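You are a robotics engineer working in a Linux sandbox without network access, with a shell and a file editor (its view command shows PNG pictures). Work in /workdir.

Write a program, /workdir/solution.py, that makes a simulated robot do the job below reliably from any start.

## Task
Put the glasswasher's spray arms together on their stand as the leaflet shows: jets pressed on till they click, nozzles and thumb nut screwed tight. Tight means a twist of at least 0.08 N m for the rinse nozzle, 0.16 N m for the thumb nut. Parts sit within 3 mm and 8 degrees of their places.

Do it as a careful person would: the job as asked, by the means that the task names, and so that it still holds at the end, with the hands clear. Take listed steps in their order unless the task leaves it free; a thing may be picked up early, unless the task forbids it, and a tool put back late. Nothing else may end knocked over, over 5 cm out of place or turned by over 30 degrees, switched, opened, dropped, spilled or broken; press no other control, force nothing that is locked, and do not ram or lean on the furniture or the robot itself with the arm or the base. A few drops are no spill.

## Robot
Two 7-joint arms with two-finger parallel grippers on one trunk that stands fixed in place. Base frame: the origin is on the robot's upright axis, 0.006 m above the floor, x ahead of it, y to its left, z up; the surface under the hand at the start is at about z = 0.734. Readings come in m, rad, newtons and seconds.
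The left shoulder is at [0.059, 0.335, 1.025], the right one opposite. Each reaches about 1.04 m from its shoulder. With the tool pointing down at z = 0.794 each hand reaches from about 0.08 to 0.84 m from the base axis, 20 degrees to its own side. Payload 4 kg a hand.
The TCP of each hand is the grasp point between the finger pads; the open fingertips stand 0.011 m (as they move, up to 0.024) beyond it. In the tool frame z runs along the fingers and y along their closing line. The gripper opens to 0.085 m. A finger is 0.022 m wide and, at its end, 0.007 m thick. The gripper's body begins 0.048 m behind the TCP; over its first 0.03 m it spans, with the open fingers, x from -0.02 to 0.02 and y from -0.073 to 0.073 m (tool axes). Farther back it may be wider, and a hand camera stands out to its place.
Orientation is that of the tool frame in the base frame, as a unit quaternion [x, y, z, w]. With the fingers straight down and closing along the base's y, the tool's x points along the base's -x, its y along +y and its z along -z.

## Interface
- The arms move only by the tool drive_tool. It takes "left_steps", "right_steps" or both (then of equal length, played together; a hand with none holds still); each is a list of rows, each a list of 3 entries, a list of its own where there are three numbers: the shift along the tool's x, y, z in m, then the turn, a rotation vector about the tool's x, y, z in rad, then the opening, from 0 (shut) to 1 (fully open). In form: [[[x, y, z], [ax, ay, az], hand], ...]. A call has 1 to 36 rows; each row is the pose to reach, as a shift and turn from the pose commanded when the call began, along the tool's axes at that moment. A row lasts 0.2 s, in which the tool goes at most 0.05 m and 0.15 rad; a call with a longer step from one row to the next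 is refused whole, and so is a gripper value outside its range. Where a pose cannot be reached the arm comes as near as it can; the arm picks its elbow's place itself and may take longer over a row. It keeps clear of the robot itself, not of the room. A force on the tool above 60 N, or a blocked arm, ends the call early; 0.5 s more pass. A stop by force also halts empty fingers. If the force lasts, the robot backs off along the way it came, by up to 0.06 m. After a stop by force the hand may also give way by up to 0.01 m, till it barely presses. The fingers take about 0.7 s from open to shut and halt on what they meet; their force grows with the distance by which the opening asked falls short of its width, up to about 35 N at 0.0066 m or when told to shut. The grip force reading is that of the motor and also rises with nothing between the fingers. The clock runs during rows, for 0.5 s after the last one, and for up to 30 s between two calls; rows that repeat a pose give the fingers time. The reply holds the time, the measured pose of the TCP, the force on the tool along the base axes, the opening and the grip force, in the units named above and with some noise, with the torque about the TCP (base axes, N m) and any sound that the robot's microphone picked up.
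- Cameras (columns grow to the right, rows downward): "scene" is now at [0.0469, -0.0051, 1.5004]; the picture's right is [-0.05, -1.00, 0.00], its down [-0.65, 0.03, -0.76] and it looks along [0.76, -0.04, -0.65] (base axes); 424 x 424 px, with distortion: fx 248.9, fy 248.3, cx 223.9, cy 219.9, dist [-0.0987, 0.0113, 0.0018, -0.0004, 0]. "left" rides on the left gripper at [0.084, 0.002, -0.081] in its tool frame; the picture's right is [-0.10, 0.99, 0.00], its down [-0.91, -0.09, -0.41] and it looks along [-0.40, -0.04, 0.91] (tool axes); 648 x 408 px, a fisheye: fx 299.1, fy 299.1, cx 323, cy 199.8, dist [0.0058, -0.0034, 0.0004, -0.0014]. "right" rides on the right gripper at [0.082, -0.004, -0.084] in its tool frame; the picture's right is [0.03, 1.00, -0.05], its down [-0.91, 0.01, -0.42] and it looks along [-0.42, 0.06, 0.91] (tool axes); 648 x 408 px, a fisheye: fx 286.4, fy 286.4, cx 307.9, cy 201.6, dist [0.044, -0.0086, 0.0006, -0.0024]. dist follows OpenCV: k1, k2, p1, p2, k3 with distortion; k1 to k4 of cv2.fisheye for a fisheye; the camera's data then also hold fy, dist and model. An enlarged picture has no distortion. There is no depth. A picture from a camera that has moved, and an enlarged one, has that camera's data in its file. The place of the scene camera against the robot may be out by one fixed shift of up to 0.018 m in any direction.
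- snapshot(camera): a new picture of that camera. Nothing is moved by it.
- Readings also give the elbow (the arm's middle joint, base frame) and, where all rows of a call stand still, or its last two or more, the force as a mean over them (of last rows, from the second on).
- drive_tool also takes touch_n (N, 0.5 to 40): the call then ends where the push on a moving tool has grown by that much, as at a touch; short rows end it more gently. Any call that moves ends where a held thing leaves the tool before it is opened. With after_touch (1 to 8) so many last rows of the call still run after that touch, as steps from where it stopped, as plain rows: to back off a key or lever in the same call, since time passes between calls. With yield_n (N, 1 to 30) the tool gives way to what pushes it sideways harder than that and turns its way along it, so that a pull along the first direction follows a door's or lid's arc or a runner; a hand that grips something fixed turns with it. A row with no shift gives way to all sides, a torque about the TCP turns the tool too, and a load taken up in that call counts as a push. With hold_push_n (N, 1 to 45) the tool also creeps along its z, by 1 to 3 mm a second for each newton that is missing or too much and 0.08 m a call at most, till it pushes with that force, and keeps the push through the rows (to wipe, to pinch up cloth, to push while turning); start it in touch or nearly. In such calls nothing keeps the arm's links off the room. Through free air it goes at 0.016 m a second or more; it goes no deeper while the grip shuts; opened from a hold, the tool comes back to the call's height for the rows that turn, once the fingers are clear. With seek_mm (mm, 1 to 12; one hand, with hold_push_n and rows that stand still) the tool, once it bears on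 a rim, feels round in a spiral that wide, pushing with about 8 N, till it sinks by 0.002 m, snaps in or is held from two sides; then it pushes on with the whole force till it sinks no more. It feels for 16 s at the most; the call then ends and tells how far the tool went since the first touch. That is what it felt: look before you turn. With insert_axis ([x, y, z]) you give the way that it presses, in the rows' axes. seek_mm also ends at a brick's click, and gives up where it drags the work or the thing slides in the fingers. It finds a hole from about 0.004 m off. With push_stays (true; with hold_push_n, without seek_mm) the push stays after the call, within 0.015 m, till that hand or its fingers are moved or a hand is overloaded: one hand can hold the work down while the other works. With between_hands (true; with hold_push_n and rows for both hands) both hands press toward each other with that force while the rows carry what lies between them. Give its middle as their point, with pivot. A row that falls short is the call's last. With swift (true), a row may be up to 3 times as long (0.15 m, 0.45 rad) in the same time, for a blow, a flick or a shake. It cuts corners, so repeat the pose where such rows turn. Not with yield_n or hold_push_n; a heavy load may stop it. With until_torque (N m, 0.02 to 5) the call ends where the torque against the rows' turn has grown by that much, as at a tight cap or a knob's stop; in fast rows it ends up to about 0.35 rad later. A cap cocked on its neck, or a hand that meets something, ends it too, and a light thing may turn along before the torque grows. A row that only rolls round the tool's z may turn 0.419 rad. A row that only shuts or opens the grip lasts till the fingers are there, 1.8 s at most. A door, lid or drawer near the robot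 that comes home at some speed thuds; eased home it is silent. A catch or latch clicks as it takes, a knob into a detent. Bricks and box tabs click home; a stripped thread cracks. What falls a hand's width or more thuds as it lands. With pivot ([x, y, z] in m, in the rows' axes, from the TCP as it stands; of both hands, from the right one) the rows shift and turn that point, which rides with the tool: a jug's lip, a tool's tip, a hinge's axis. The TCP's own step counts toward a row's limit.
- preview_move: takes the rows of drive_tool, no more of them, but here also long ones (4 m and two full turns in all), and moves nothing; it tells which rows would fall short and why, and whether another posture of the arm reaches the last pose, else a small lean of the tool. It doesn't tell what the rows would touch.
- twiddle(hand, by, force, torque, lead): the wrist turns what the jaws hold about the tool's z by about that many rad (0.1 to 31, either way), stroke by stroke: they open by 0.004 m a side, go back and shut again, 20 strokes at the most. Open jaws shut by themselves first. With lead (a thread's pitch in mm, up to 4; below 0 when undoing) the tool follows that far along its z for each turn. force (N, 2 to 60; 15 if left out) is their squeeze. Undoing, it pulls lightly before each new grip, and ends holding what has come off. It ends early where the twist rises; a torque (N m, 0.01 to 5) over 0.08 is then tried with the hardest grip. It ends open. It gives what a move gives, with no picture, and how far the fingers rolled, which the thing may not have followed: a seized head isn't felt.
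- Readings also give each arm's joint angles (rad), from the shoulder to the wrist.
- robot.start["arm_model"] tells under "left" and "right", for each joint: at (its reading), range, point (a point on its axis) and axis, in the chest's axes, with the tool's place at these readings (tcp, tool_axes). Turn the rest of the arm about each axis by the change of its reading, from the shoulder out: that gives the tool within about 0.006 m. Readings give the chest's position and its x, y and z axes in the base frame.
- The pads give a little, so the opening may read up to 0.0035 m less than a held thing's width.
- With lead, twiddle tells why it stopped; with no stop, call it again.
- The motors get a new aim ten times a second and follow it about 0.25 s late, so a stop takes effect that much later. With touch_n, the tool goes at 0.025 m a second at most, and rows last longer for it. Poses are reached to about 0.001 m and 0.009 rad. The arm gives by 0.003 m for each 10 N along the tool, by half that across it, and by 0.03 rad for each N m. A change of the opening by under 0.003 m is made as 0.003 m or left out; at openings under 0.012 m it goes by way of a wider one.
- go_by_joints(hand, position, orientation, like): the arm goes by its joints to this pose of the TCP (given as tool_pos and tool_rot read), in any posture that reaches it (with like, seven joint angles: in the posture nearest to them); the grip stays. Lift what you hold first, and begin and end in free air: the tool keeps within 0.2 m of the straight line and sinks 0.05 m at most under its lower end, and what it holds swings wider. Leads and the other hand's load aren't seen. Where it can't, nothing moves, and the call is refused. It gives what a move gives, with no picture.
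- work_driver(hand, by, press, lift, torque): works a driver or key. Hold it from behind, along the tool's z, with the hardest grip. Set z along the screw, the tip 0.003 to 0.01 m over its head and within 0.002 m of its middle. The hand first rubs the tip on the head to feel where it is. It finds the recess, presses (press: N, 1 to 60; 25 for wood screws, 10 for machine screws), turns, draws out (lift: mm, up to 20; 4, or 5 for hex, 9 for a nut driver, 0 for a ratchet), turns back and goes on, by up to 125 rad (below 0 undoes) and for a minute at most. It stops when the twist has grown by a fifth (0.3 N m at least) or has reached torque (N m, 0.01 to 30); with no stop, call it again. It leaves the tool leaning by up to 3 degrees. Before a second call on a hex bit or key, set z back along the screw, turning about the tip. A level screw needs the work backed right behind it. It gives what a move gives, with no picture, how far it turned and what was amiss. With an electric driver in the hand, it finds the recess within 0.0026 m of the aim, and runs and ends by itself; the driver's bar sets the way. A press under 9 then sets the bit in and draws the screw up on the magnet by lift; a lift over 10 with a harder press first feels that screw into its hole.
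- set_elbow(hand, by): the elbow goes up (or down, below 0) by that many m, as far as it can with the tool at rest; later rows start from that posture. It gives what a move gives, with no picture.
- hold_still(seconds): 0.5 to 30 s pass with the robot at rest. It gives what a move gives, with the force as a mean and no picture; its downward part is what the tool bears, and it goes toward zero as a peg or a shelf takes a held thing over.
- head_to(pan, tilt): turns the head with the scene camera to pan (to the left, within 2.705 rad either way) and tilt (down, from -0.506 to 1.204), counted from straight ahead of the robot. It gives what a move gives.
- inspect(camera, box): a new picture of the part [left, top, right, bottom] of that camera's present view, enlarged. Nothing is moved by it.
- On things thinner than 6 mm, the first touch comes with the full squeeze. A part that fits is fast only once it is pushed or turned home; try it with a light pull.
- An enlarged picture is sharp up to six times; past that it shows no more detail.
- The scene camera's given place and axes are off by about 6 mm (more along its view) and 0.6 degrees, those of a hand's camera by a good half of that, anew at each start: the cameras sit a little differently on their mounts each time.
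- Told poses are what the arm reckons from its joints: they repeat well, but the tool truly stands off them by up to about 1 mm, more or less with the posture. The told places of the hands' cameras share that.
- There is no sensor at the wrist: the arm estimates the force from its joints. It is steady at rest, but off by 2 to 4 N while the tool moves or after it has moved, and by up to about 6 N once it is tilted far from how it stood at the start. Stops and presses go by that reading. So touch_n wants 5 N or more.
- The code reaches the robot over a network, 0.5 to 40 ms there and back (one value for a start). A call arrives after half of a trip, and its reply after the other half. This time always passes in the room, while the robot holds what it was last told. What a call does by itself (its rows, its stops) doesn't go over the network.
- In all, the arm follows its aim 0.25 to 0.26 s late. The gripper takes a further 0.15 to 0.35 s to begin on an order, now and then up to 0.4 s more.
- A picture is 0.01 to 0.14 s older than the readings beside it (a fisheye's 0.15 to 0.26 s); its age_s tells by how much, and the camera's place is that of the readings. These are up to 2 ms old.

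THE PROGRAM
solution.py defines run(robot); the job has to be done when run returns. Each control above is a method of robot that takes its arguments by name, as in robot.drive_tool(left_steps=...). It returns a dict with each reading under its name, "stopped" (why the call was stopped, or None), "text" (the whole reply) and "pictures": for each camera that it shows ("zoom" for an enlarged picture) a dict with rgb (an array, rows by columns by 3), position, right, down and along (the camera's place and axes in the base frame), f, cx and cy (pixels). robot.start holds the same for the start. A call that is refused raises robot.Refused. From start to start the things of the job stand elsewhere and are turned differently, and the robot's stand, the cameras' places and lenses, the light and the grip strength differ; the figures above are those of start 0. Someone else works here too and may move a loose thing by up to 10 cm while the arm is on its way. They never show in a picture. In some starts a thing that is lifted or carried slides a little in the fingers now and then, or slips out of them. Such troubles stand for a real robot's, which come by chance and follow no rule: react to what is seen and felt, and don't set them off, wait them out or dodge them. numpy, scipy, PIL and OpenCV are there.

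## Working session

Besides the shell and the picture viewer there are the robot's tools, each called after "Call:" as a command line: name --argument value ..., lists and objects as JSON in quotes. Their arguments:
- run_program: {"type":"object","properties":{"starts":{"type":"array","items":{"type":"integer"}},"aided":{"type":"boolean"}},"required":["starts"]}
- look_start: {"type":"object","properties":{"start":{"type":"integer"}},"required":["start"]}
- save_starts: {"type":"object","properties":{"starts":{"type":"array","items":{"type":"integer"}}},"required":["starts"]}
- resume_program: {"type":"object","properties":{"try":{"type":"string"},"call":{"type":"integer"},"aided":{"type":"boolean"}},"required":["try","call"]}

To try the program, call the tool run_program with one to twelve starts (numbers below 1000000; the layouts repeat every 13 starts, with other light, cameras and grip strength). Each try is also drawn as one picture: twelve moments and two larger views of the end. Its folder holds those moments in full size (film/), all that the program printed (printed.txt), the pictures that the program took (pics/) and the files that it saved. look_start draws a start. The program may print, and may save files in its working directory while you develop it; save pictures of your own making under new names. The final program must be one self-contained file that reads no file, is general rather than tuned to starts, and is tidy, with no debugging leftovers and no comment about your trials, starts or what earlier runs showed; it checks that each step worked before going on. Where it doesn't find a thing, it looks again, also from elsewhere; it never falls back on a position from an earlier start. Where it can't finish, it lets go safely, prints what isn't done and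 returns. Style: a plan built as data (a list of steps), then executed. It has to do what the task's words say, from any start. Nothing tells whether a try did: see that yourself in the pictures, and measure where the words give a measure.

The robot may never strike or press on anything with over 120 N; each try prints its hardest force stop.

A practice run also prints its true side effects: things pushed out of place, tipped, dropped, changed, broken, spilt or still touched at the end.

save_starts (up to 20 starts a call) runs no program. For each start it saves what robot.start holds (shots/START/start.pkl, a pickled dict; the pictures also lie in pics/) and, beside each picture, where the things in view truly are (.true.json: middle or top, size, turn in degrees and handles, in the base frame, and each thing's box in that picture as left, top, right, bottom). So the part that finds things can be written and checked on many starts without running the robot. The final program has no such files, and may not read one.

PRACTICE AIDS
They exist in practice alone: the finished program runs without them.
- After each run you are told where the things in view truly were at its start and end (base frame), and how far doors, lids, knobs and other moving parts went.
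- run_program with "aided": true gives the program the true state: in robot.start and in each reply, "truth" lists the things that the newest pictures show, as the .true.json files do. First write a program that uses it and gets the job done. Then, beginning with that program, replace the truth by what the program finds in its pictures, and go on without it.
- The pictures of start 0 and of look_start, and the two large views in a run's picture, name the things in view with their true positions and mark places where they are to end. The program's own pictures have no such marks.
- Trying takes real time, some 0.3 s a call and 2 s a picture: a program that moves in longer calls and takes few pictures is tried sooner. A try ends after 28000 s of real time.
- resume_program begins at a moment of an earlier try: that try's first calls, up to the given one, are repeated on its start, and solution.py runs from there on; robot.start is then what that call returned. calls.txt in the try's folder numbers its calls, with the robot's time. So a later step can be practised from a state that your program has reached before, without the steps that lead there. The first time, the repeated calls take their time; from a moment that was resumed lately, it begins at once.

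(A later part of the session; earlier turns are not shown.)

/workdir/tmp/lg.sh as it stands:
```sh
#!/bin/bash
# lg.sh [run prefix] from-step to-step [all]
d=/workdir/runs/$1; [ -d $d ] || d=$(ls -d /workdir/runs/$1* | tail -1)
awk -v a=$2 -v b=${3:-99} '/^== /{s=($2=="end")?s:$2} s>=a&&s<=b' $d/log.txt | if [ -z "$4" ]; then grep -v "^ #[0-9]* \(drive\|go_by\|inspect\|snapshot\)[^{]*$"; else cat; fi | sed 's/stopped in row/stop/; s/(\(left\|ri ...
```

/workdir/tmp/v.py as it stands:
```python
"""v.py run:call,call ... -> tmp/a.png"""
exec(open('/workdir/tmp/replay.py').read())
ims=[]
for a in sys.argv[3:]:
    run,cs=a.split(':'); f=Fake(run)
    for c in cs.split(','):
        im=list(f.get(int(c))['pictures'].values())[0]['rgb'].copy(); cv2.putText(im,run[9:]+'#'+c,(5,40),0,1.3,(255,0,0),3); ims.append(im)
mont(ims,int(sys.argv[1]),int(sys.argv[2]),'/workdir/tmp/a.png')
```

```bash
cd /workdir && python3 tmp/v.py 4 320 030_start5:389,391 030_start11:409,498 030_start12:501,503 030_start2:623,628; grep -A42 "^ #608 " runs/030_start2/log.txt | grep -v "search \(check\|track_arm\|heights\)" | sed 's/q3=.*ey=[-0-9.]*//;s/stopped in.*changed.*/touch/' | cut -c1-210
```

```text
 #608 drive r n=5 t=1068 p=[599.0 -17.1 900.2] F=[-2 0 0] gap=20.7    
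 #609 drive r n=2 t=1069 p=[599.7 -16.8 894.5] F=[-2 -1 -0] gap=20.7    
 #610 drive r n=2 t=1070 p=[599.8 -16.9 891.8] F=[-2 -1 -1] gap=20.7    
 #611 drive r n=23 t=1074 p=[599.3 -15.8 872.7] F=[-2 -1 1] gap=20.7  {'touch_n': 7}  touch
 #612 drive r n=8 t=1076 p=[599.7 -16.7 898.2] F=[-2 -0 -2] gap=20.7    
 #613 drive r n=7 t=1078 p=[542.0 -17.0 905.9] F=[-1 -0 -2] gap=20.7    
 #614 inspect [106, 0, 514, 408]
    check_held 0.61 d[0.8 0.0 0.0] r[-0.0 2.3 0.0] nozzle err[-0.4 -0.5 0.6] tilt 2.5/4
      search track [0.53 0.48]
    track [700.0 -28.6 739.4] 84.2 stand err[1.0 0.4 0.1] yaw 0.2 tilt 0.0/0; rel -0.8 wash arm err[0.9 1.1 -0.9] yaw 0.3 tilt 1.3/0; rel -89.7 rinse arm err[0.4 0.6 -1.9] yaw 0.4 tilt 1.4/3
 #615 drive r n=6 t=1081 p=[579.5 -38.5 899.8] F=[-1 -0 -1] gap=20.7    
 #616 inspect [216, 119, 424, 327]
    check_held 0.73 d[-0.4 -0.0 -0.1] r[-0.0 0.9 0.0] nozzle err[-0.6 -0.0 0.6] tilt 1.0/1
      search track [0.52 0.36]
    track [699.3 -29.4 739.6] 85.0 stand err[0.3 -0.4 0.3] yaw 1.0 tilt 0.0/0; rel -1.3 wash arm err[0.4 -0.6 -0.2] yaw 0.7 tilt 1.6/0; rel 89.2 rinse arm err[-0.4 0.4 -2.1] yaw 0.2 tilt 4.8/3
    sight [602.9 -18.8 860.3] moved [-0.0 0.0 0.1]
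 #617 drive r n=5 t=1084 p=[598.7 -18.0 900.0] F=[-0 -2 -2] gap=20.7    
 #618 drive r n=2 t=1084 p=[599.0 -17.8 894.0] F=[-0 -0 -0] gap=20.7    
 #619 drive r n=2 t=1085 p=[598.6 -18.2 891.3] F=[-0 -0 -1] gap=20.7    
 #620 drive r n=23 t=1089 p=[597.7 -17.7 872.2] F=[-2 -0 -1] gap=20.7  {'touch_n': 7}  touch
 #621 drive r n=8 t=1091 p=[599.2 -21.2 888.4] F=[3 -0 -16] gap=20.7    
 #622 drive r n=8 t=1094 p=[538.7 -17.2 911.3] F=[2 -1 -17] gap=20.7    
 #623 inspect [111, 0, 519, 408]
    check_held 0.56 d[0.5 0.2 -1.3] r[-0.2 13.9 0.0] nozzle err[-0.5 0.5 -0.2] tilt 13.7/15
      search track [0.26 0.18]
    candidates None r=26 0.14 0.09 0.09 0.08 0.06
    find_stand False
!! put on nozzle 2: the stand is not where it was seen
 #624 drive r n=7 t=1098 p=[568.5 -61.6 917.5] F=[-20 -7 17] gap=21.5    
 #625 drive r n=6 t=1100 p=[614.5 -109.2 867.6] F=[-18 -8 20] gap=21.1    
 #626 drive r n=6 t=1102 p=[652.5 -136.8 863.6] F=[-3 13 17] gap=20.7    
 #627 drive r n=6 t=1104 p=[677.9 -202.2 849.7] F=[-5 8 7] gap=20.7    
 #628 drive r n=5 t=1105 p=[694.0 -218.8 800.8] F=[-2 -6 11] gap=22.9    
 #629 drive r n=23 t=1107 p=[693.7 -218.4 806.7] F=[-3 2 4] gap=22.6  {'touch_n': 6}  touch
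 #630 drive r n=2 t=1108 p=[693.6 -218.2 806.1] F=[-0 2 0] gap=33.7    
 #631 drive r n=6 t=1110 p=[692.8 -219.3 843.2] F=[1 2 -1] gap=33.7    Traceback (most recent call last):
  File "/workdir/tmp/v.py", line 7, in <module>
    im=list(f.get(int(c))['pictures'].values())[0]['rgb'].copy(); cv2.putText(im,run[9:]+'#'+c,(5,40),0,1.3,(255,0,0),3); ims.append(im)
       ~~~~~~~~~~~~~~~~~~~~~~~~~~~~~~~~~~~~~~~~^^^
IndexError: list index out of range
```

View /workdir/tmp/a.png

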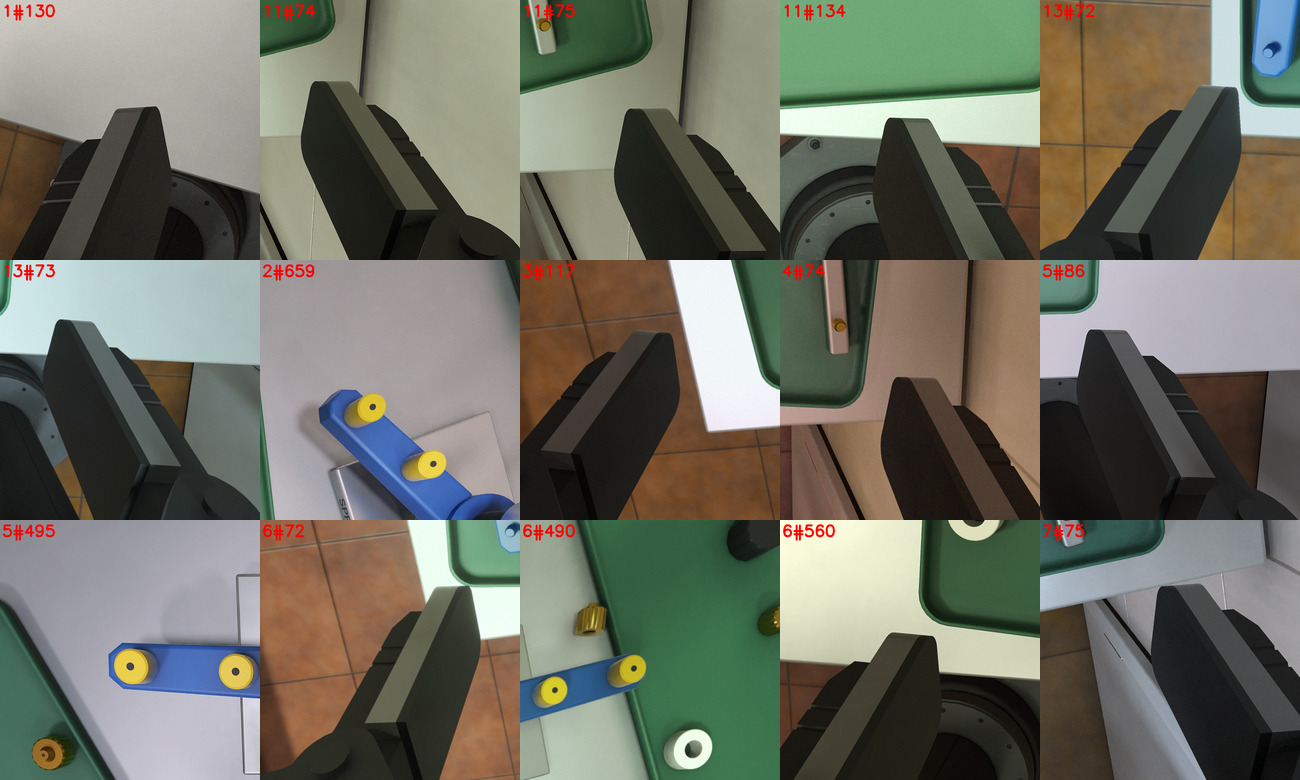

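```bash
cd /workdir && python3 tmp/v.py 3 330 030_start5:389,391 030_start11:409,498 030_start12:501,503; grep -B3 "^ #409 " runs/030_start11/log.txt | cut -c1-90
```

```text
 #406 drive r n=17 t=701 p=[794.4 -102.4 875.8] F=[1 0 4] gap=20.5 q3=0.38 q4=0.91 q7=-0.3
 #407 drive r n=6 t=702 p=[792.3 -101.7 888.7] F=[-1 -2 -4] gap=20.5 q3=0.38 q4=0.89 q7=-0
 #408 drive r n=5 t=704 p=[777.4 -103.1 903.8] F=[4 -0 -5] gap=19.8 q3=0.39 q4=0.99 q7=-0.
 #409 inspect [159, 60, 507, 408]
```

View /workdir/tmp/a.png

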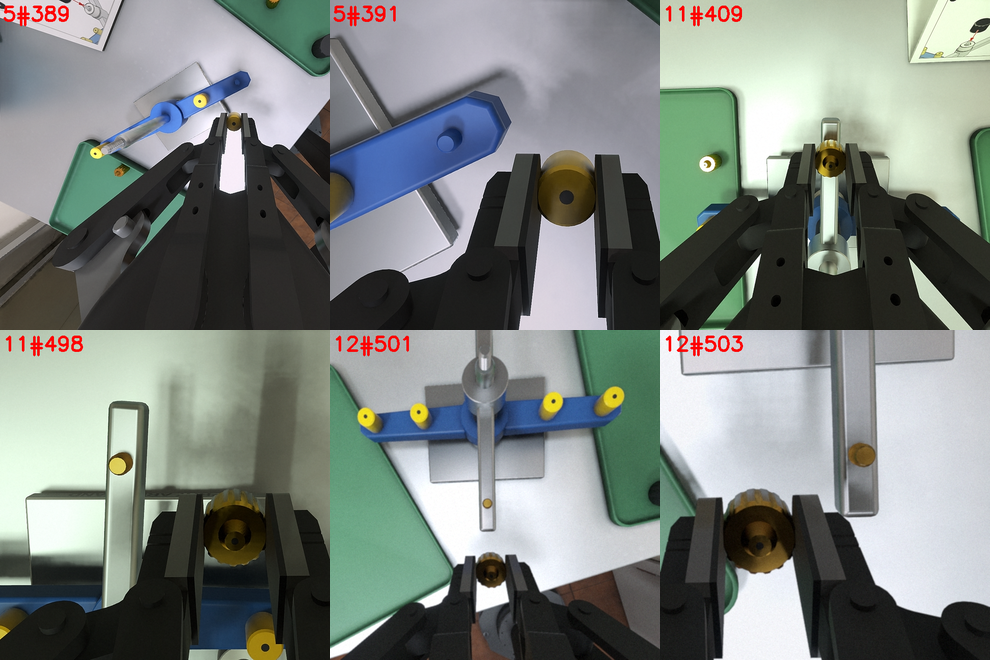

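```bash
cd /workdir; tmp/lg.sh 030_start7 5 5 all | grep -v "search \|candidates" | sed 's/q3=.*ey=[-0-9.]*//' | head -48 | cut -c1-140; python3 tmp/n1.py 030_start5 jet 6
```

```text
== 5 put on the wash arm (call 114, t 203, cpu 15, wall 191)
 choose_grasp 22.2 right lean 0.66->0.66 at [-7 0 36] twist -0.57->0.54 stretch 0.701->0.562 tilt 0.0->0.0
 #115 drive r n=2 t=205 p=[678.7 -170.2 960.7] F=[1 -0 -2] gap=85.2  
 #116 go_by_joints REFUSED it found no way there; nothing moved
 #117 drive r n=16 t=208 p=[664.5 25.3 905.1] F=[1 -1 -1] gap=85.2  
 #118 drive r n=15 t=212 p=[651.4 220.2 844.7] F=[0 -1 -1] gap=85.2  
 #119 drive r n=7 t=214 p=[646.6 290.3 819.3] F=[2 -1 -2] gap=85.2  
 #120 drive r n=2 t=216 p=[646.5 290.4 819.4] F=[2 -1 -2] gap=66.0  
 #121 inspect [200, 141, 452, 393]
 check_loose wash arm err[0.0 -0.2 0.1] yaw 0.0 tilt 0.0/0
 #122 drive r n=3 t=217 p=[646.9 289.6 815.4] F=[1 -1 -1] gap=66.0  
 #123 drive r n=12 t=220 p=[646.7 289.7 779.1] F=[1 -1 -0] gap=66.0  {'touch_n': 8} 
 #124 drive r n=2 t=222 p=[646.9 290.3 780.0] F=[1 -2 -0] gap=50.8  
 #125 drive r n=4 t=223 p=[646.3 290.2 799.6] F=[1 1 -7] gap=50.8  
 #126 set_e r n=0 t=226 p=[647.2 290.5 799.6] F=[-0 -1 -6] gap=50.8  {'by': 0.2} 
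 #127 drive r n=14 t=229 p=[648.6 136.4 871.3] F=[-4 6 -7] gap=51.2  
 #128 drive r n=13 t=232 p=[654.9 -23.4 949.4] F=[-0 2 -0] gap=0.0  stop 13 : the held thing left the tool; the commanded pose is now th
!! put on the wash arm: the wash arm is no longer between the fingers
 #129 drive r n=2 t=234 p=[658.9 -30.2 941.7] F=[-0 -1 -1] gap=6.0  {'heard': 'thud'} 
 #130 drive r n=2 t=235 p=[659.1 -30.5 960.7] F=[0 -3 -2] gap=6.0  
 #131 go_by r n=0 t=238 p=[674.0 -73.2 991.4] F=[2 -0 -2] gap=6.0  
 #132 drive r n=4 t=239 p=[673.9 -73.3 990.9] F=[2 -0 -2] gap=6.0  
 #133 drive r n=2 t=241 p=[673.9 -73.3 990.9] F=[2 -0 -2] gap=85.2  
 #134 inspect [168, 0, 462, 294]
 find_stand stand err[0.9 -0.8 0.9] yaw -0.4 tilt 0.0/0
 track [816.9 -159.8 740.8] 32.6 stand err[0.9 -0.8 0.9] yaw -0.4 tilt 0.0/0
 #135 drive r n=2 t=245 p=[673.9 -73.2 990.9] F=[2 -0 -2] gap=27.2  
 #136 drive r n=11 t=248 p=[780.8 -138.3 951.2] F=[1 -0 0] gap=27.2  
 #137 drive r n=5 t=249 p=[816.9 -159.5 931.6] F=[2 0 1] gap=27.2  
 #138 inspect [216, 159, 440, 383]
 track [816.3 -159.0 740.8] 33.0 stand err[0.3 -0.0 0.9] yaw -0.0 tilt 0.0/0
 #139 drive r n=3 t=250 p=[816.3 -158.5 928.4] F=[2 -1 1] gap=27.2  
 #140 drive r n=36 t=258 p=[815.9 -159.1 822.7] F=[1 -1 0] gap=27.2  {'touch_n': 8} 
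 #141 drive r n=2 t=259 p=[816.4 -159.3 816.9] F=[0 0 0] gap=27.2  {'touch_n': 8} 
 #142 drive r n=2 t=260 p=[816.3 -159.3 816.7] F=[0 -0 0] gap=14.4  
 #143 drive r n=27 t=266 p=[734.7 -146.2 817.0] F=[16 -6 -2] gap=14.4  
 #144 drive r n=1 t=267 p=[734.6 -146.2 817.0] F=[6 -2 -2] gap=14.4  
 #145 drive r n=2 t=268 p=[732.7 -144.7 817.1] F=[1 -2 -1] gap=26.8  
 #146 drive r n=13 t=272 p=[732.9 -144.6 932.6] F=[-0 -0 -2] gap=26.8  
 #147 drive r n=7 t=274 p=[682.4 -152.1 992.1] F=[2 0 -3] gap=26.8  
 #148 drive r n=3 t=275 p=[672.1 -153.6 991.2] F=[2 1 -1] gap=26.8  
 #149 drive r n=2 t=276 p=[672.1 -153.5 991.2] F=[2 1 -1] gap=85.2  
 #150 inspect [166, 0, 468, 302]
 track [735.7 -146.0 740.8] 29.3 stand err[0.7 -0.0 0.9] yaw 0.3 tilt 0.0/0
 #151 drive r n=6 t=278 p=[681.8 -159.5 1030.4] F=[0 1 -2] gap=85.2  
 #152 inspect [165, 0, 469, 304]
 make_out_arm 0.55 wash arm err[-2.5 -0.1 -3.4] yaw 0.4 tilt 6.0/7 tilt 0.10
 choose_grasp 7.4 right lean 0.53->0.54 at [-6 0 26] twist 0.22->0.25 stretch 0.461->0.543 tilt 0.1->0.0
030_start5 s=1.00 #209 sunk 9.1 dr -1 dz 15 tilt 0>3,0 | #218 sunk 10.3 dr -2 dz 15 tilt 0>3,0 | #227 sunk 16.5 dr -3 dz 9 tilt 0>3,0 | #260 sunk 6.4 dr 0 dz 18 tilt 0>3,1 | #269 sunk 6.3 dr 2 dz 19 tilt 0>3,0 | #278 sunk 7.6 dr -1 dz 17 tilt 0>3,0
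```

View /workdir/runs/030_start7/film.png

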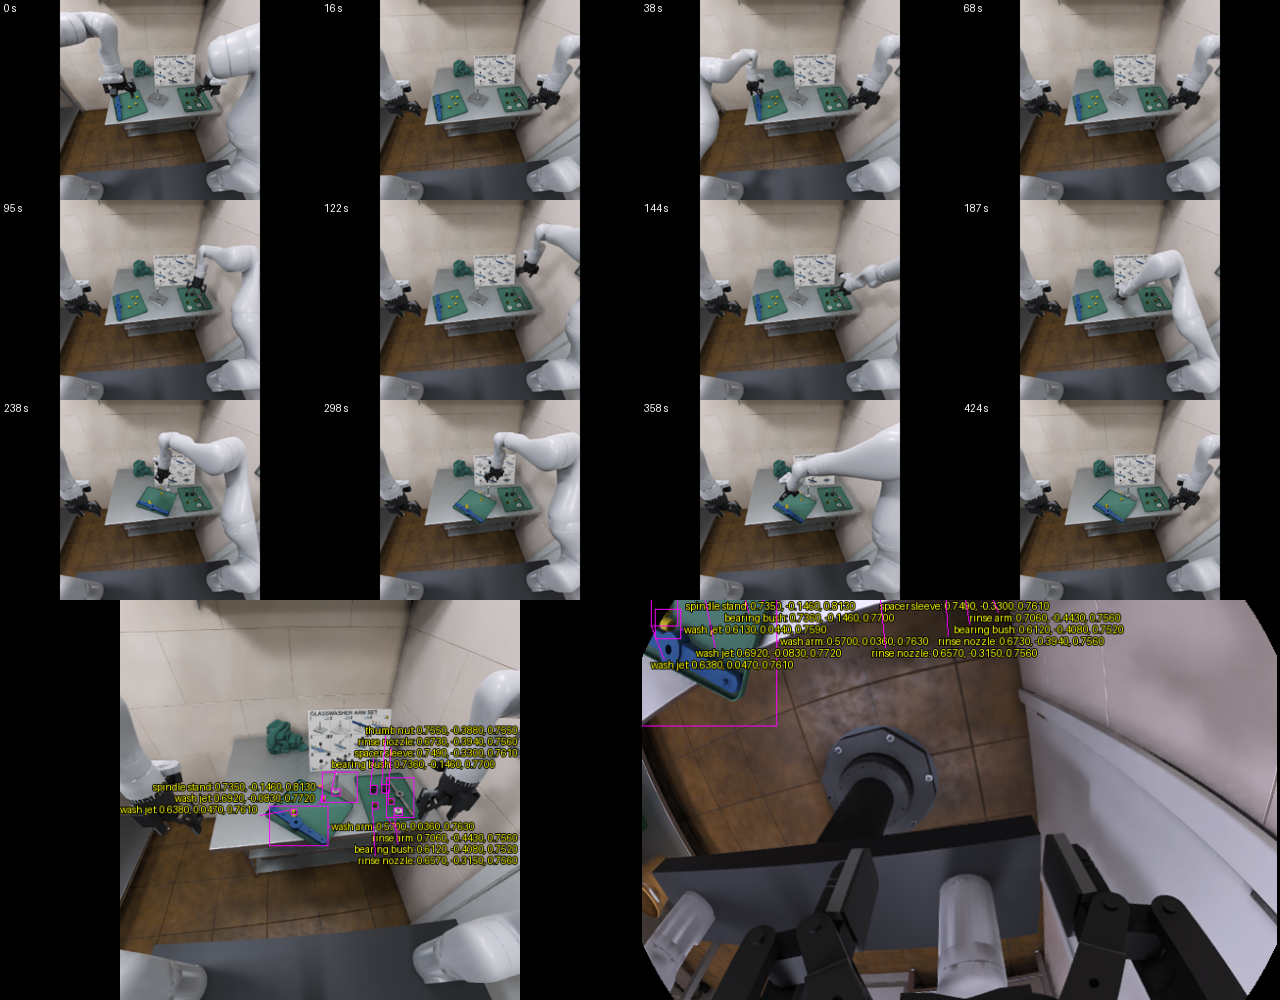

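```bash
cd /workdir && wc -l src/*.py && cat src/a_base.py src/b_shapes.py src/c_kit.py
```

```text
   124 src/a_base.py
   165 src/b_shapes.py
   138 src/c_kit.py
   213 src/d_vision.py
   205 src/e_arm.py
   225 src/f_bench.py
   333 src/g_moves.py
   461 src/h_job.py
    51 src/i_plan.py
   117 src/z_dev.py
  2032 total
"""Puts a glasswasher's spray arms together on their stand."""
import copy
import itertools
import math
from collections import namedtuple

import cv2
import numpy as np
from scipy.optimize import least_squares
from scipy.spatial.transform import Rotation

MM = 0.001
X, Y, Z = np.eye(3)
ORIGIN = np.zeros(3)


class Trouble(Exception):
    """A step did not work out; it may be tried again after a new look."""


# ---------------------------------------------------------------- geometry

def unit(v):
    return v / np.linalg.norm(v, axis=-1, keepdims=True)


def norm(v):
    return np.linalg.norm(v, axis=-1)


def turn(vector):
    return cv2.Rodrigues(np.asarray(vector, float))[0]


def turn_vector(R):
    return Rotation.from_matrix(R).as_rotvec()


def heading(angle):
    return np.array([math.cos(angle), math.sin(angle), 0.0])


def bearing(v):
    return math.atan2(v[1], v[0])


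def wrap(angle, period=2 * math.pi):
    return (angle + period / 2) % period - period / 2


class Pose:
    """A rigid placement: axes R (as columns) at the point p."""

    def __init__(self, p=(0, 0, 0), R=None):
        self.p = np.array(p, float)
        self.R = np.eye(3) if R is None else np.array(R, float)

    def __matmul__(self, other):
        if isinstance(other, Pose):
            return Pose(self.R @ other.p + self.p, self.R @ other.R)
        return np.asarray(other) @ self.R.T + self.p

    def __add__(self, shift):
        return Pose(self.p + shift, self.R)

    @property
    def inverse(self):
        return Pose(-self.R.T @ self.p, self.R.T)

    @property
    def yaw(self):
        return bearing(self.R[:, 0])

    def toward(self, other, share):
        return Pose(self.p + share * (other.p - self.p), turn(share * turn_vector(other.R @ self.R.T)) @ self.R)

    def turned(self, vector, about=None):
        """The pose after a turn in base axes about a point (its own if none is given)."""
        about = self.p if about is None else about
        R = turn(vector)
        return Pose(about + R @ (self.p - about), R @ self.R)


def upright(p, yaw=0.0):
    return Pose(p, turn(yaw * Z))


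def tool_axes(yaw, lean=0.0):
    """Tool pointing down, its camera side heading along yaw, the fingers leaning to that side."""
    c, s = math.cos(yaw), math.sin(yaw)
    return np.array([[c, s, 0], [s, -c, 0], [0, 0, -1.0]]) @ turn(lean * Y)


def inside(outline, points):
    """How far points lie within a convex, level outline; negative outside it."""
    normals = unit((np.roll(outline, 1, axis=0) - outline)[:, [1, 0, 2]] * [1, -1, 0])
    normals *= np.sign((outline[1] - outline[0]) @ normals[0])
    return (points @ normals.T - (outline * normals).sum(axis=1)).min(axis=-1)


def convex(points):
    return points[cv2.convexHull(np.float32(points[:, :2]), returnPoints=False)[:, 0]]


def cheapest(options):
    """The option (cost, ...) of least finite cost, or None."""
    return min((option for option in options if math.isfinite(option[0])), key=lambda option: option[0], default=None)


def best_of(fits):
    """The fit (score, ...) with the highest score."""
    return max(fits, key=lambda entry: entry[0])


def ranked(options, best_first=False):
    return sorted(options, key=lambda option: option[0], reverse=best_first)


def grid(half, step):
    """Level offsets that cover a square."""
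    ticks = np.arange(-round(half / step), round(half / step) + 1) * step
    return np.array([(x, y, 0.0) for x in ticks for y in ticks])


# ---------------------------------------------------------------- shapes

PLANES = 14


class Shape:
    """What a thing looks like and what room it takes, in its own frame.

    edges: point, tangent and the normals of the two faces that meet there
    posts: foot, head and radius of round walls, whose outline depends on the view
    hulls: convex solids as planes (normal, offset)
    skin:  points on the surface with their normals
    """

    def __init__(self, edges=(), posts=(), hulls=(), skin=()):
        self.edges = np.reshape(edges, (-1, 4, 3))
        self.posts = list(posts)
        self.hulls = np.reshape(hulls, (-1, PLANES, 4))
        self.skin = np.reshape(skin, (-1, 2, 3))

    def __add__(self, other):
        return Shape(np.vstack([self.edges, other.edges]), self.posts + other.posts,
                     np.vstack([self.hulls, other.hulls]), np.vstack([self.skin, other.skin]))

    def at(self, pose, scale=1.0):
        edges, skin = self.edges @ pose.R.T, self.skin @ pose.R.T
        edges[:, 0] = edges[:, 0] * scale + pose.p
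        skin[:, 0] = skin[:, 0] * scale + pose.p
        normals = self.hulls[..., :3] @ pose.R.T
        offsets = self.hulls[..., 3] * scale + normals @ pose.p
        posts = [(pose @ (a * scale), pose @ (b * scale), r * scale) for a, b, r in self.posts]
        return Shape(edges, posts, np.dstack([normals, offsets]), skin)

    def near(self, point, radius):
        """The shape with only those edges that lie near a point."""
        return Shape(self.edges[norm(self.edges[:, 0] - point) < radius],
                     [post for post in self.posts if norm(post[1] - point) < radius], self.hulls)

    def crossings(self, points, ways, margin=0.0):
        """Where lines from the points along their ways enter and leave each hull."""
        normals, offsets = self.hulls[..., :3], self.hulls[..., 3:]
        rate = normals @ ways.T + 1e-12
        share = (offsets + margin - normals @ points.T) / rate
        return np.where(rate < 0, share, -np.inf).max(axis=1), np.where(rate > 0, share, np.inf).min(axis=1)

    def hides(self, points, eye):
        """Which points cannot be seen from the eye because a hull is in the way."""
        enter, leave = self.crossings(points, eye - points)
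        return (enter.clip(min=0) < leave.clip(max=1)).any(axis=0)

    def rise(self, points, up, margin):
        """How far the shape has to go up to pass over the points."""
        enter, leave = self.crossings(points, -up[None], margin)
        return float(leave[enter < leave].max(initial=0.0))

    def distance(self, points):
        """A lower bound of the distance to the nearest of the points."""
        if not len(points):
            return math.inf
        return (self.hulls[..., :3] @ points.T - self.hulls[..., 3:]).max(axis=1).min()

    def outline(self, eye):
        """Points and tangents of the edges that show from the eye."""
        sight = unit(eye - self.edges[:, 0])
        facing = np.einsum('nkj,nj->nk', self.edges[:, 2:], sight).max(axis=1) > 0.06
        lines = [self.edges[facing, :2]]
        for foot, head, radius in self.posts:
            axis = unit(head - foot)
            out = eye - foot - axis * ((eye - foot) @ axis)
            if norm(out) < 1.5 * radius:
                continue
            cosine = radius / norm(out)
            shown = norm(head - foot) * norm(out) / norm(eye - foot)
            count = int(np.clip(shown / (1.5 * MM), 1, 14))
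            middles = foot + np.outer((np.arange(count) + 0.5) / count, head - foot)
            for side in (-1, 1):
                way = cosine * unit(out) + side * math.sqrt(1 - cosine ** 2) * np.cross(axis, unit(out))
                lines.append(np.stack([middles + radius * way, np.tile(axis, (count, 1))], axis=1))
        lines = np.vstack(lines)
        lines = lines[~self.hides(lines[:, 0], eye)]
        return lines[:, 0], lines[:, 1]

    def face(self, eye):
        """Points of the skin that show well from the eye."""
        points, normals = self.skin[:, 0], self.skin[:, 1]
        points = points[(unit(eye - points) * normals).sum(axis=1) > 0.6]
        return points[~self.hides(points, eye)]


def rows(*columns):
    return np.stack(np.broadcast_arrays(*columns), axis=1)


def hull(corners, low, high, shrink=0.0):
    """Planes of an upright prism over a convex, counter-clockwise outline."""
    normals = unit(np.cross(np.roll(corners, -1, axis=0) - corners, Z))
    planes = np.c_[normals, (normals * corners).sum(axis=1)].tolist() + [[0, 0, -1, -low]]
    planes += [[0, 0, 1, high]] * (PLANES - len(planes))
    return np.array(planes, float) - [0, 0, 0, shrink]


def spokes(count):
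    return np.array([heading(a) for a in np.arange(count) * 2 * math.pi / count])


def rim_edges(points, out, low, high, bevel):
    """The edges round an upright wall whose upper rim is bevelled."""
    along, slope = np.cross(Z, out), unit(out + Z)
    edges = [rows(points + low * Z, along, out, -Z)]
    if bevel:
        edges.append(rows(points + (high - bevel) * Z, along, out, slope))
        out_at_top = slope
    else:
        out_at_top = out
    edges.append(rows(points - bevel * out + high * Z, along, out_at_top, Z))
    return np.vstack(edges)


def ring(radius, height, facing=1):
    """A circle drawn on a level face. Lengths here and in post and bar are in mm."""
    out = spokes(int(np.clip(4 * radius, 16, 40)))
    return Shape(rows(radius * out + height * Z, np.cross(Z, out), facing * Z, facing * Z))


def socket(radius):
    """The chamfered mouth of a hole in the underside."""
    return ring(radius, 0, -1) + ring(radius + 1.15, 0, -1)


def post(radius, low, high, bevel=0.0, bore=0.0, x=0.0):
    out = spokes(int(np.clip(4 * radius, 20, 44)))
    middle, few = x * X, spokes(12)
    face = (radius - bevel + bore) / 2 * few + middle
    skin = [rows(face + high * Z, Z), rows(face + low * Z, -Z)]
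    for z in np.linspace(low + 1, high - 1, int((high - low) / 7) + 2):
        skin.append(rows(radius * few + middle + z * Z, few))
    shape = Shape(rim_edges(radius * out + middle, out, low, high, bevel),
                  [(middle + low * Z, middle + (high - bevel) * Z, radius)],
                  hull(radius * few + middle, low, high - bevel, 0.1), np.vstack(skin))
    return shape + ring(bore, high) + socket(bore) if bore else shape


def bar(outline, low, high, bevel=0.0, step=5.0):
    corners = np.array([(x, y, 0.0) for x, y in outline])
    points, out = [], []
    for a, b in zip(corners, np.roll(corners, -1, axis=0)):
        count = max(4, int(norm(b - a) / step))
        points += [a + (b - a) * (i + 0.5) / count for i in range(count)]
        out += [unit(np.cross(b - a, Z))] * count
    points, out = np.array(points), np.array(out)
    skin = [rows(points - 4 * out + high * Z, Z), rows(points - 4 * out + low * Z, -Z),
            rows(points + (high - 2) * Z, out), rows(points + (low + 2) * Z, out)]
    return Shape(rim_edges(points, out, low, high, bevel), [], hull(corners, low, high - bevel, 0.1),
                 np.vstack(skin)[::2])


def rectangle(half_x, half_y):
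    return [(half_x, -half_y), (half_x, half_y), (-half_x, half_y), (-half_x, -half_y)]


def block(xs, ys, zs):
    corners = np.array([(xs[1], ys[0], 0.0), (xs[1], ys[1], 0), (xs[0], ys[1], 0), (xs[0], ys[0], 0)])
    return Shape(hulls=hull(corners, *zs), skin=rows(list(itertools.product(xs, ys, zs)), Z))


# ---------------------------------------------------------------- the kit and the hand

BORE, SPINDLE_TIP = 7.3, 136
PEGS, PEG_FOOT, PEG_TIP = (120, 65, -65, -120), 18, 27
STUDS, STUD_FOOT, STUD_TIP = (95, -95), 14, 22
BAR_GRIPS = {'wash arm': ((44, 92), 27, 4), 'rinse arm': ((44, 62), 13, 3)}
PLATE = np.array([75, 60, 12])
PROPPED, LYING, ON_SPOUT, HEAD_DOWN = 0.5, math.pi / 2, 2.55, math.pi
TILTS = {'bush': (PROPPED, LYING), 'sleeve': (PROPPED, LYING), 'nut': (PROPPED, LYING, HEAD_DOWN),
         'jet': (PROPPED, LYING, HEAD_DOWN), 'nozzle': (PROPPED, LYING, ON_SPOUT, HEAD_DOWN)}

Hold = namedtuple('Hold', 'pose width')


class Kind:
    """A sort of part: a round core and, for the arms and the stand, a body that gives it a direction."""

    def __init__(self, name, colour, count, radius, height, core, body, size):
        self.name, self.colour, self.count, self.round = name, colour, count, body is None
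        self.radius, self.height, self.tilts = radius * size, height * size, TILTS.get(name, ())
        self.core = core.at(Pose(), size)
        self.shape = self.core if self.round else (core + body).at(Pose(), size)

    def rest(self, tilt):
        """The part's pose on the floor over the origin, with its top tipped toward x."""
        pose = Pose(R=turn(tilt * Y)) @ Pose(-self.height / 2 * Z)
        return pose + -(pose @ self.shape.edges[:, 0])[:, 2].min() * Z


def pin(foot, tip, x=0.0):
    return post(3.8, foot, tip, 0.8, x=x)


def make_kit(size):
    """The kinds of part by name. Their proportions are in mm; size is the length of one such mm."""
    blade = [(132.4, -12), (139.8, -5.7), (139.8, 5.7), (132.4, 12), (0, 15)]
    wash = bar(blade + [(-x, -y) for x, y in blade], 1, 16.8)
    rinse = bar(rectangle(116.8, 6.2), 0.5, 12.6)
    spindle = post(21, 12, 20, 1) + post(7, 20, 124, 1.2) + post(4, 124, SPINDLE_TIP, 1)
    spout = ring(4.9, 16) + ring(3.1, 21) + ring(1, 21) + Shape(hulls=post(3.4, 16, 20.5).hulls)
    kinds = [
        ('stand', None, 1, 7, SPINDLE_TIP, spindle, bar(rectangle(*PLATE[:2]), 0, PLATE[2], 0.8)),
        ('wash arm', 'blue', 1, 25, 24, post(25, 0, 24, 0.6, BORE),
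         sum((pin(PEG_FOOT, PEG_TIP, x) for x in PEGS), wash)),
        ('rinse arm', 'steel', 1, 18, 20, post(18, 0, 20, 0.6, BORE),
         sum((pin(STUD_FOOT, STUD_TIP, x) for x in STUDS), rinse)),
        ('bush', 'white', 2, 16, 14, post(16, 0, 14, 0.6, BORE), None),
        ('sleeve', 'black', 1, 12.5, 30, post(12.5, 0, 30, 0.6, BORE), None),
        ('nut', 'black', 1, 17, 20, post(16.9, 0, 20, 0.9) + socket(4.4), None),
        ('jet', 'yellow', 4, 9, 18, post(9, 0, 18, 1) + ring(2, 18) + socket(4.2), None),
        ('nozzle', 'brass', 2, 10.4, 21, post(10.3, 0, 16, 0.9) + spout + socket(4.4), None),
    ]
    return {kind[0]: Kind(*kind, size) for kind in kinds}


FULL_GAP, PAD_HALF, FINGER_LINK = 85 * MM, 11 * MM, 57.2 * MM


def fingertip(gap):
    """How far the fingertips stand beyond the TCP at an opening."""
    return 24.3 * MM - FINGER_LINK + math.sqrt(FINGER_LINK ** 2 - (gap / 2 - 5 * MM) ** 2)


def finger_shape(gap):
    half, tip = gap / 2 / MM, fingertip(gap) / MM
    shape = block((-20, 20), (-63 - half / 4, 63 + half / 4), (-95, -48))
    for side in (-1, 1):
        for width, inner, outer, zs in ((11, half, half + 7.5, (tip - 20, tip)),
                                        (13.5, half, half + 16, (tip - 38, tip - 18)),
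                                        (19.5, min(half, 14), half + 32, (-48, tip - 38))):
            shape += block((-width, width), sorted((side * inner, side * outer)), zs)
    return shape.at(Pose(), MM)


def wrist_shape(camera):
    x, y, z = camera / MM
    blocks = [((-30, 30), (-40, 40), (-105, -88)), ((-38, 38), (-38, 38), (-150, -105)),
              ((-55, -28), (-25, 25), (-124, -89)), ((38, x + 20), (y - 25, y + 25), (-125, z + 2)),
              ((-46, 82), (-46, 46), (-175, -147)), ((-46, 46), (-50, 50), (-350, -175))]
    return sum((block(*b) for b in blocks), Shape()).at(Pose(), MM)


def grip_pose(width, lean, lowest=3 * MM):
    """The tool round an upright axis through the origin, its lowest corner at the given height."""
    axes = tool_axes(0, lean)
    tip = np.array([8 * MM * math.sin(lean), 0, lowest + PAD_HALF * abs(math.sin(lean))])
    return Pose(tip - fingertip(width) * axes[:, 2], axes)


def push_pose(lean, lowest):
    """The shut tool with the lowest part of its fingertips over the origin."""
    return grip_pose(0, lean, lowest) + (6 * MM if lean else 0) * math.cos(2 * lean) * X


class Thing:
    """A part or the stand. It lies loose, or rides on a parent: another thing or an arm."""

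    def __init__(self, kind, pose):
        self.kind, self.local, self.parent, self.seat = kind, pose, None, None
        self.came_from, self.seated, self.fast = pose, False, False

    @property
    def pose(self):
        return self.parent.pose @ self.local if self.parent else self.local

    @pose.setter
    def pose(self, pose):
        self.local = self.parent.pose.inverse @ pose if self.parent else pose

    @property
    def points(self):
        return self.pose @ self.kind.shape.skin[:, 0]

    @property
    def middle(self):
        return self.pose @ (self.kind.height / 2 * Z)

    @property
    def tilt(self):
        return math.acos(np.clip(self.pose.R[2, 2], -1, 1))

    def likenesses(self):
        """The poses in which the thing would be just the same."""
        if not self.kind.round or math.sin(self.tilt) < 0.1:
            count = 24 if self.kind.round else 2
            return [self.pose @ upright(ORIGIN, 2 * math.pi * i / count) for i in range(count)]
        either_end = HEAD_DOWN not in self.kind.tilts and abs(self.tilt - LYING) < 0.1
        return [self.pose] + [self.pose.turned(math.pi * Z, self.middle)] * either_end

    def attach(self, parent, pose=None):
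        pose = pose or self.pose
        self.parent = parent
        self.pose = pose

    def rides_on(self, other):
        return self is other or (isinstance(self.parent, Thing) and self.parent.rides_on(other))
```

```bash
cd /workdir && cat src/e_arm.py
```

```text
# ---------------------------------------------------------------- the arms

WRIST_TO_TCP, REACH, ELBOW_IN = 0.309, 0.722, 0.15


class Link:
    """Calls the robot and keeps its newest readings."""

    def __init__(self, robot):
        self.robot, self.readings, self.clicks = robot, robot.start, 0

    def call(self, control, **arguments):
        try:
            reply = getattr(self.robot, control)(**arguments)
        except self.robot.Refused as refusal:
            raise Trouble(f'{control} was refused: {refusal}') from refusal
        if 't' in reply:
            self.readings = reply
        self.clicks += any(sound in str(reply.get('heard')) for sound in ('snap', 'click'))
        return reply


class Arm:
    """One arm with its gripper and its camera."""

    def __init__(self, link, side):
        self.link, self.side = link, side
        start = link.robot.start
        model, chest = start['arm_model'][side], Pose(start['chest position'], np.transpose(start['chest axes']))
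        self.rest, self.limits = np.array(model['at']), np.array(model['range'])
        self.joint_points, self.joint_axes = chest @ model['point'], unit(np.array(model['axis'])) @ chest.R.T
        self.rest_pose = chest @ Pose(model['tcp'], np.transpose(model['tool_axes']))
        self.shoulder = np.r_[self.joint_points[0, :2], self.joint_points[1, 2]]
        picture = start['pictures'].get(side) or link.call('snapshot', camera=side)['pictures'][side]
        self.lens, self.mount = Lens(picture), self.pose.inverse @ camera_pose(picture)
        self.wrist = wrist_shape(self.mount.p)
        self.mount_error, self.calibrated, self.aim = Pose(), False, self.pose
        self.opening, self.held, self.held_width, self.parked = FULL_GAP, None, 0.0, False

    def reading(self, name):
        return np.array(self.link.readings[f'{self.side}_{name}'])

    @property
    def pose(self):
        return Pose(self.reading('tool_pos'), Rotation.from_quat(self.reading('tool_rot')).as_matrix())

    @property
    def gap(self):
        return float(self.reading('finger_gap'))

    @property
    def elbow(self):
        """How far the elbow is swung inward."""
        return self.reading('joint angles')[2]

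    @property
    def load(self):
        return np.array([self.reading('contact_force'), self.reading('ft_torque')])

    @property
    def empty(self):
        return not self.held or self.gap < 0.4 * self.held_width

    @property
    def camera(self):
        return self.mount @ self.mount_error

    def body(self, gap=None):
        """The hand with what it holds, in the tool's frame."""
        shape = finger_shape(self.gap if gap is None else gap) + self.wrist
        return shape + self.held.kind.shape.at(self.held.local) if self.held else shape

    def bearing(self, point):
        return bearing(point - self.shoulder)

    def twist(self, pose):
        """How far the camera is turned from the side of the hand that faces away from the shoulder."""
        return wrap(math.atan2(pose.R[0, 1], -pose.R[1, 1]) - self.bearing(pose.p))

    def stretch(self, pose):
        return float(norm(pose @ (-WRIST_TO_TCP * Z) - self.shoulder))

    def within_reach(self, pose):
        """The pose, drawn level toward the shoulder if the arm is too short for it."""
        wrist = pose @ (-WRIST_TO_TCP * Z) - self.shoulder
        excess = norm(wrist[:2]) - math.sqrt((REACH + 4 * MM) ** 2 - wrist[2] ** 2)
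        return pose + -max(excess, 0) * heading(bearing(wrist))

    def forward(self, angles):
        moved, points, axes = Pose(), [], []
        for point, axis, change in zip(self.joint_points, self.joint_axes, angles - self.rest):
            points.append(moved @ point)
            axes.append(moved.R @ axis)
            moved = moved.turned(axes[-1] * change, points[-1])
        return moved @ self.rest_pose, np.array(points), np.array(axes)

    def posture(self, pose):
        """Joint angles for a pose with the elbow up and a little inward, or None."""
        sense = self.joint_axes[0, 2]
        angles = np.array([sense * self.bearing(pose @ (-WRIST_TO_TCP * Z)), 0.7, ELBOW_IN, 1.0, 0, 1.2,
                           sense * self.twist(pose)])
        free = [0, 1, 3, 4, 5, 6]
        for _ in range(50):
            now, points, axes = self.forward(angles)
            miss = np.r_[pose.p - now.p, turn_vector(pose.R @ now.R.T)]
            if abs(miss).max() < 3e-4:
                return angles
            rates = np.vstack([np.cross(axes, now.p - points).T, axes.T])[:, free]
            change = rates.T @ np.linalg.solve(rates @ rates.T + 1e-4 * np.eye(6), miss)
            angles[free] += change * min(1, 0.3 / abs(change).max())
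            angles = np.clip(angles, self.limits[:, 0] + 0.08, self.limits[:, 1] - 0.08)
        return None

    def line(self, start, goal, step=25 * MM, angle=0.1):
        """Poses from start (left out) to goal; the hand turns the way that does not wind up the wrist."""
        spin = self.twist(goal) - self.twist(start) + wrap(self.bearing(goal.p) - self.bearing(start.p))
        if abs(wrap(spin)) < 0.5:
            spin = wrap(spin)
        tilt = turn_vector(turn(-spin * Z) @ goal.R @ start.R.T)
        count = math.ceil(max(1, norm(goal.p - start.p) / step, (abs(spin) + norm(tilt)) / angle))
        return [Pose(start.p + t * (goal.p - start.p), turn(t * spin * Z) @ turn(t * tilt) @ start.R)
                for t in np.arange(1, count + 1) / count]

    def drive(self, poses, **stops):
        """Goes through the poses, one a row; returns why it was stopped, or None."""
        for first in range(0, len(poses), 36):
            batch = poses[first:first + 36]
            steps = [self.aim.inverse @ pose for pose in batch]
            steps = [[step.p.tolist(), turn_vector(step.R).tolist(), self.opening / FULL_GAP] for step in steps]
            stopped = self.link.call('drive_tool', **{f'{self.side}_steps': steps}, **stops)['stopped']
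            self.aim = self.pose if stopped else batch[-1]
            if self.held and self.empty:
                raise Trouble(f'the {self.held.kind.name} is no longer between the fingers')
            if stopped:
                return stopped
        return None

    def follow(self, poses):
        """Goes through free air and comes to rest."""
        stopped = self.drive(poses + poses[-1:])
        if stopped:
            raise Trouble(f'the {self.side} arm was stopped: {stopped}')
        self.aim = self.aim.toward(self.pose, 0.3 if norm(self.pose.p - self.aim.p) < 2 * MM else 1)

    def follow_tucked(self, poses):
        """Goes in stages and raises the elbow between them, for it swings out as the hand turns."""
        while poses:
            steps = [self.aim.inverse @ pose for pose in poses[:-1]]
            count = [*(norm(turn_vector(step.R)) > 0.3 or norm(step.p) > 0.2 for step in steps), True].index(True) + 1
            if count < len(poses) and not -0.08 < self.elbow < 0.8:
                self.link.call('set_elbow', hand=self.side, by=0.2)
            self.follow(poses[:count])
            poses = poses[count:]

    def glide(self, goal, step=25 * MM, angle=0.1):
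        self.follow(self.line(self.aim, goal, step, angle))

    def lift(self, height, step=15 * MM):
        self.follow([self.within_reach(pose) for pose in self.line(self.aim, self.aim + height * Z, step)])

    def feel(self, goal, force=7, step=1.5 * MM):
        """Goes slowly toward a pose; tells whether a touch ended the move."""
        return bool(self.drive(self.line(self.aim, goal, step), touch_n=force))

    def jump(self, goal):
        """Goes to a pose by the joints, which also sets the elbow right; tells whether it did."""
        angles = self.posture(goal)
        if angles is None:
            return False
        try:
            self.link.call('go_by_joints', hand=self.side, position=goal.p.tolist(),
                           orientation=Rotation.from_matrix(goal.R).as_quat().tolist(), like=angles.tolist())
        except Trouble:
            return False
        self.aim = self.pose if self.link.readings['stopped'] else goal
        return True

    def open(self, gap):
        gap = float(np.clip(gap, 0, FULL_GAP))
        if gap != self.opening or self.gap < gap - 3 * MM:
            self.opening = gap
            self.drive([self.aim] * 2)

    def shut_on(self, width):
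        self.open(0)
        if not 0.94 * width - 3.5 * MM < self.gap < width + 2.5 * MM:
            raise Trouble(f'the fingers shut to {self.gap / MM:.0f} mm on something {width / MM:.0f} mm wide')

    def look(self, points=None):
        """An enlarged picture of the points, or the camera's whole view."""
        if points is None:
            picture = self.link.call('snapshot', camera=self.side)['pictures'][self.side]
        else:
            pixels = np.clip(self.lens.pixels((self.pose @ self.camera).inverse @ points), 0, self.lens.size)
            low, high = pixels.min(axis=0), pixels.max(axis=0)
            half = int(np.clip((high - low).max() / 2 + 14, 54, self.lens.size.min() / 2))
            u, v = np.clip((low + high) / 2, half, self.lens.size - half).astype(int).tolist()
            box = [u - half, v - half, u + half, v + half]
            picture = self.link.call('inspect', camera=self.side, box=box)['pictures']['zoom']
        return View(picture, camera_pose(picture) @ self.mount_error, finger_shape(self.gap).at(self.pose))

    def look_at(self, point, radius):
        return self.look(point + radius * spokes(8))
```

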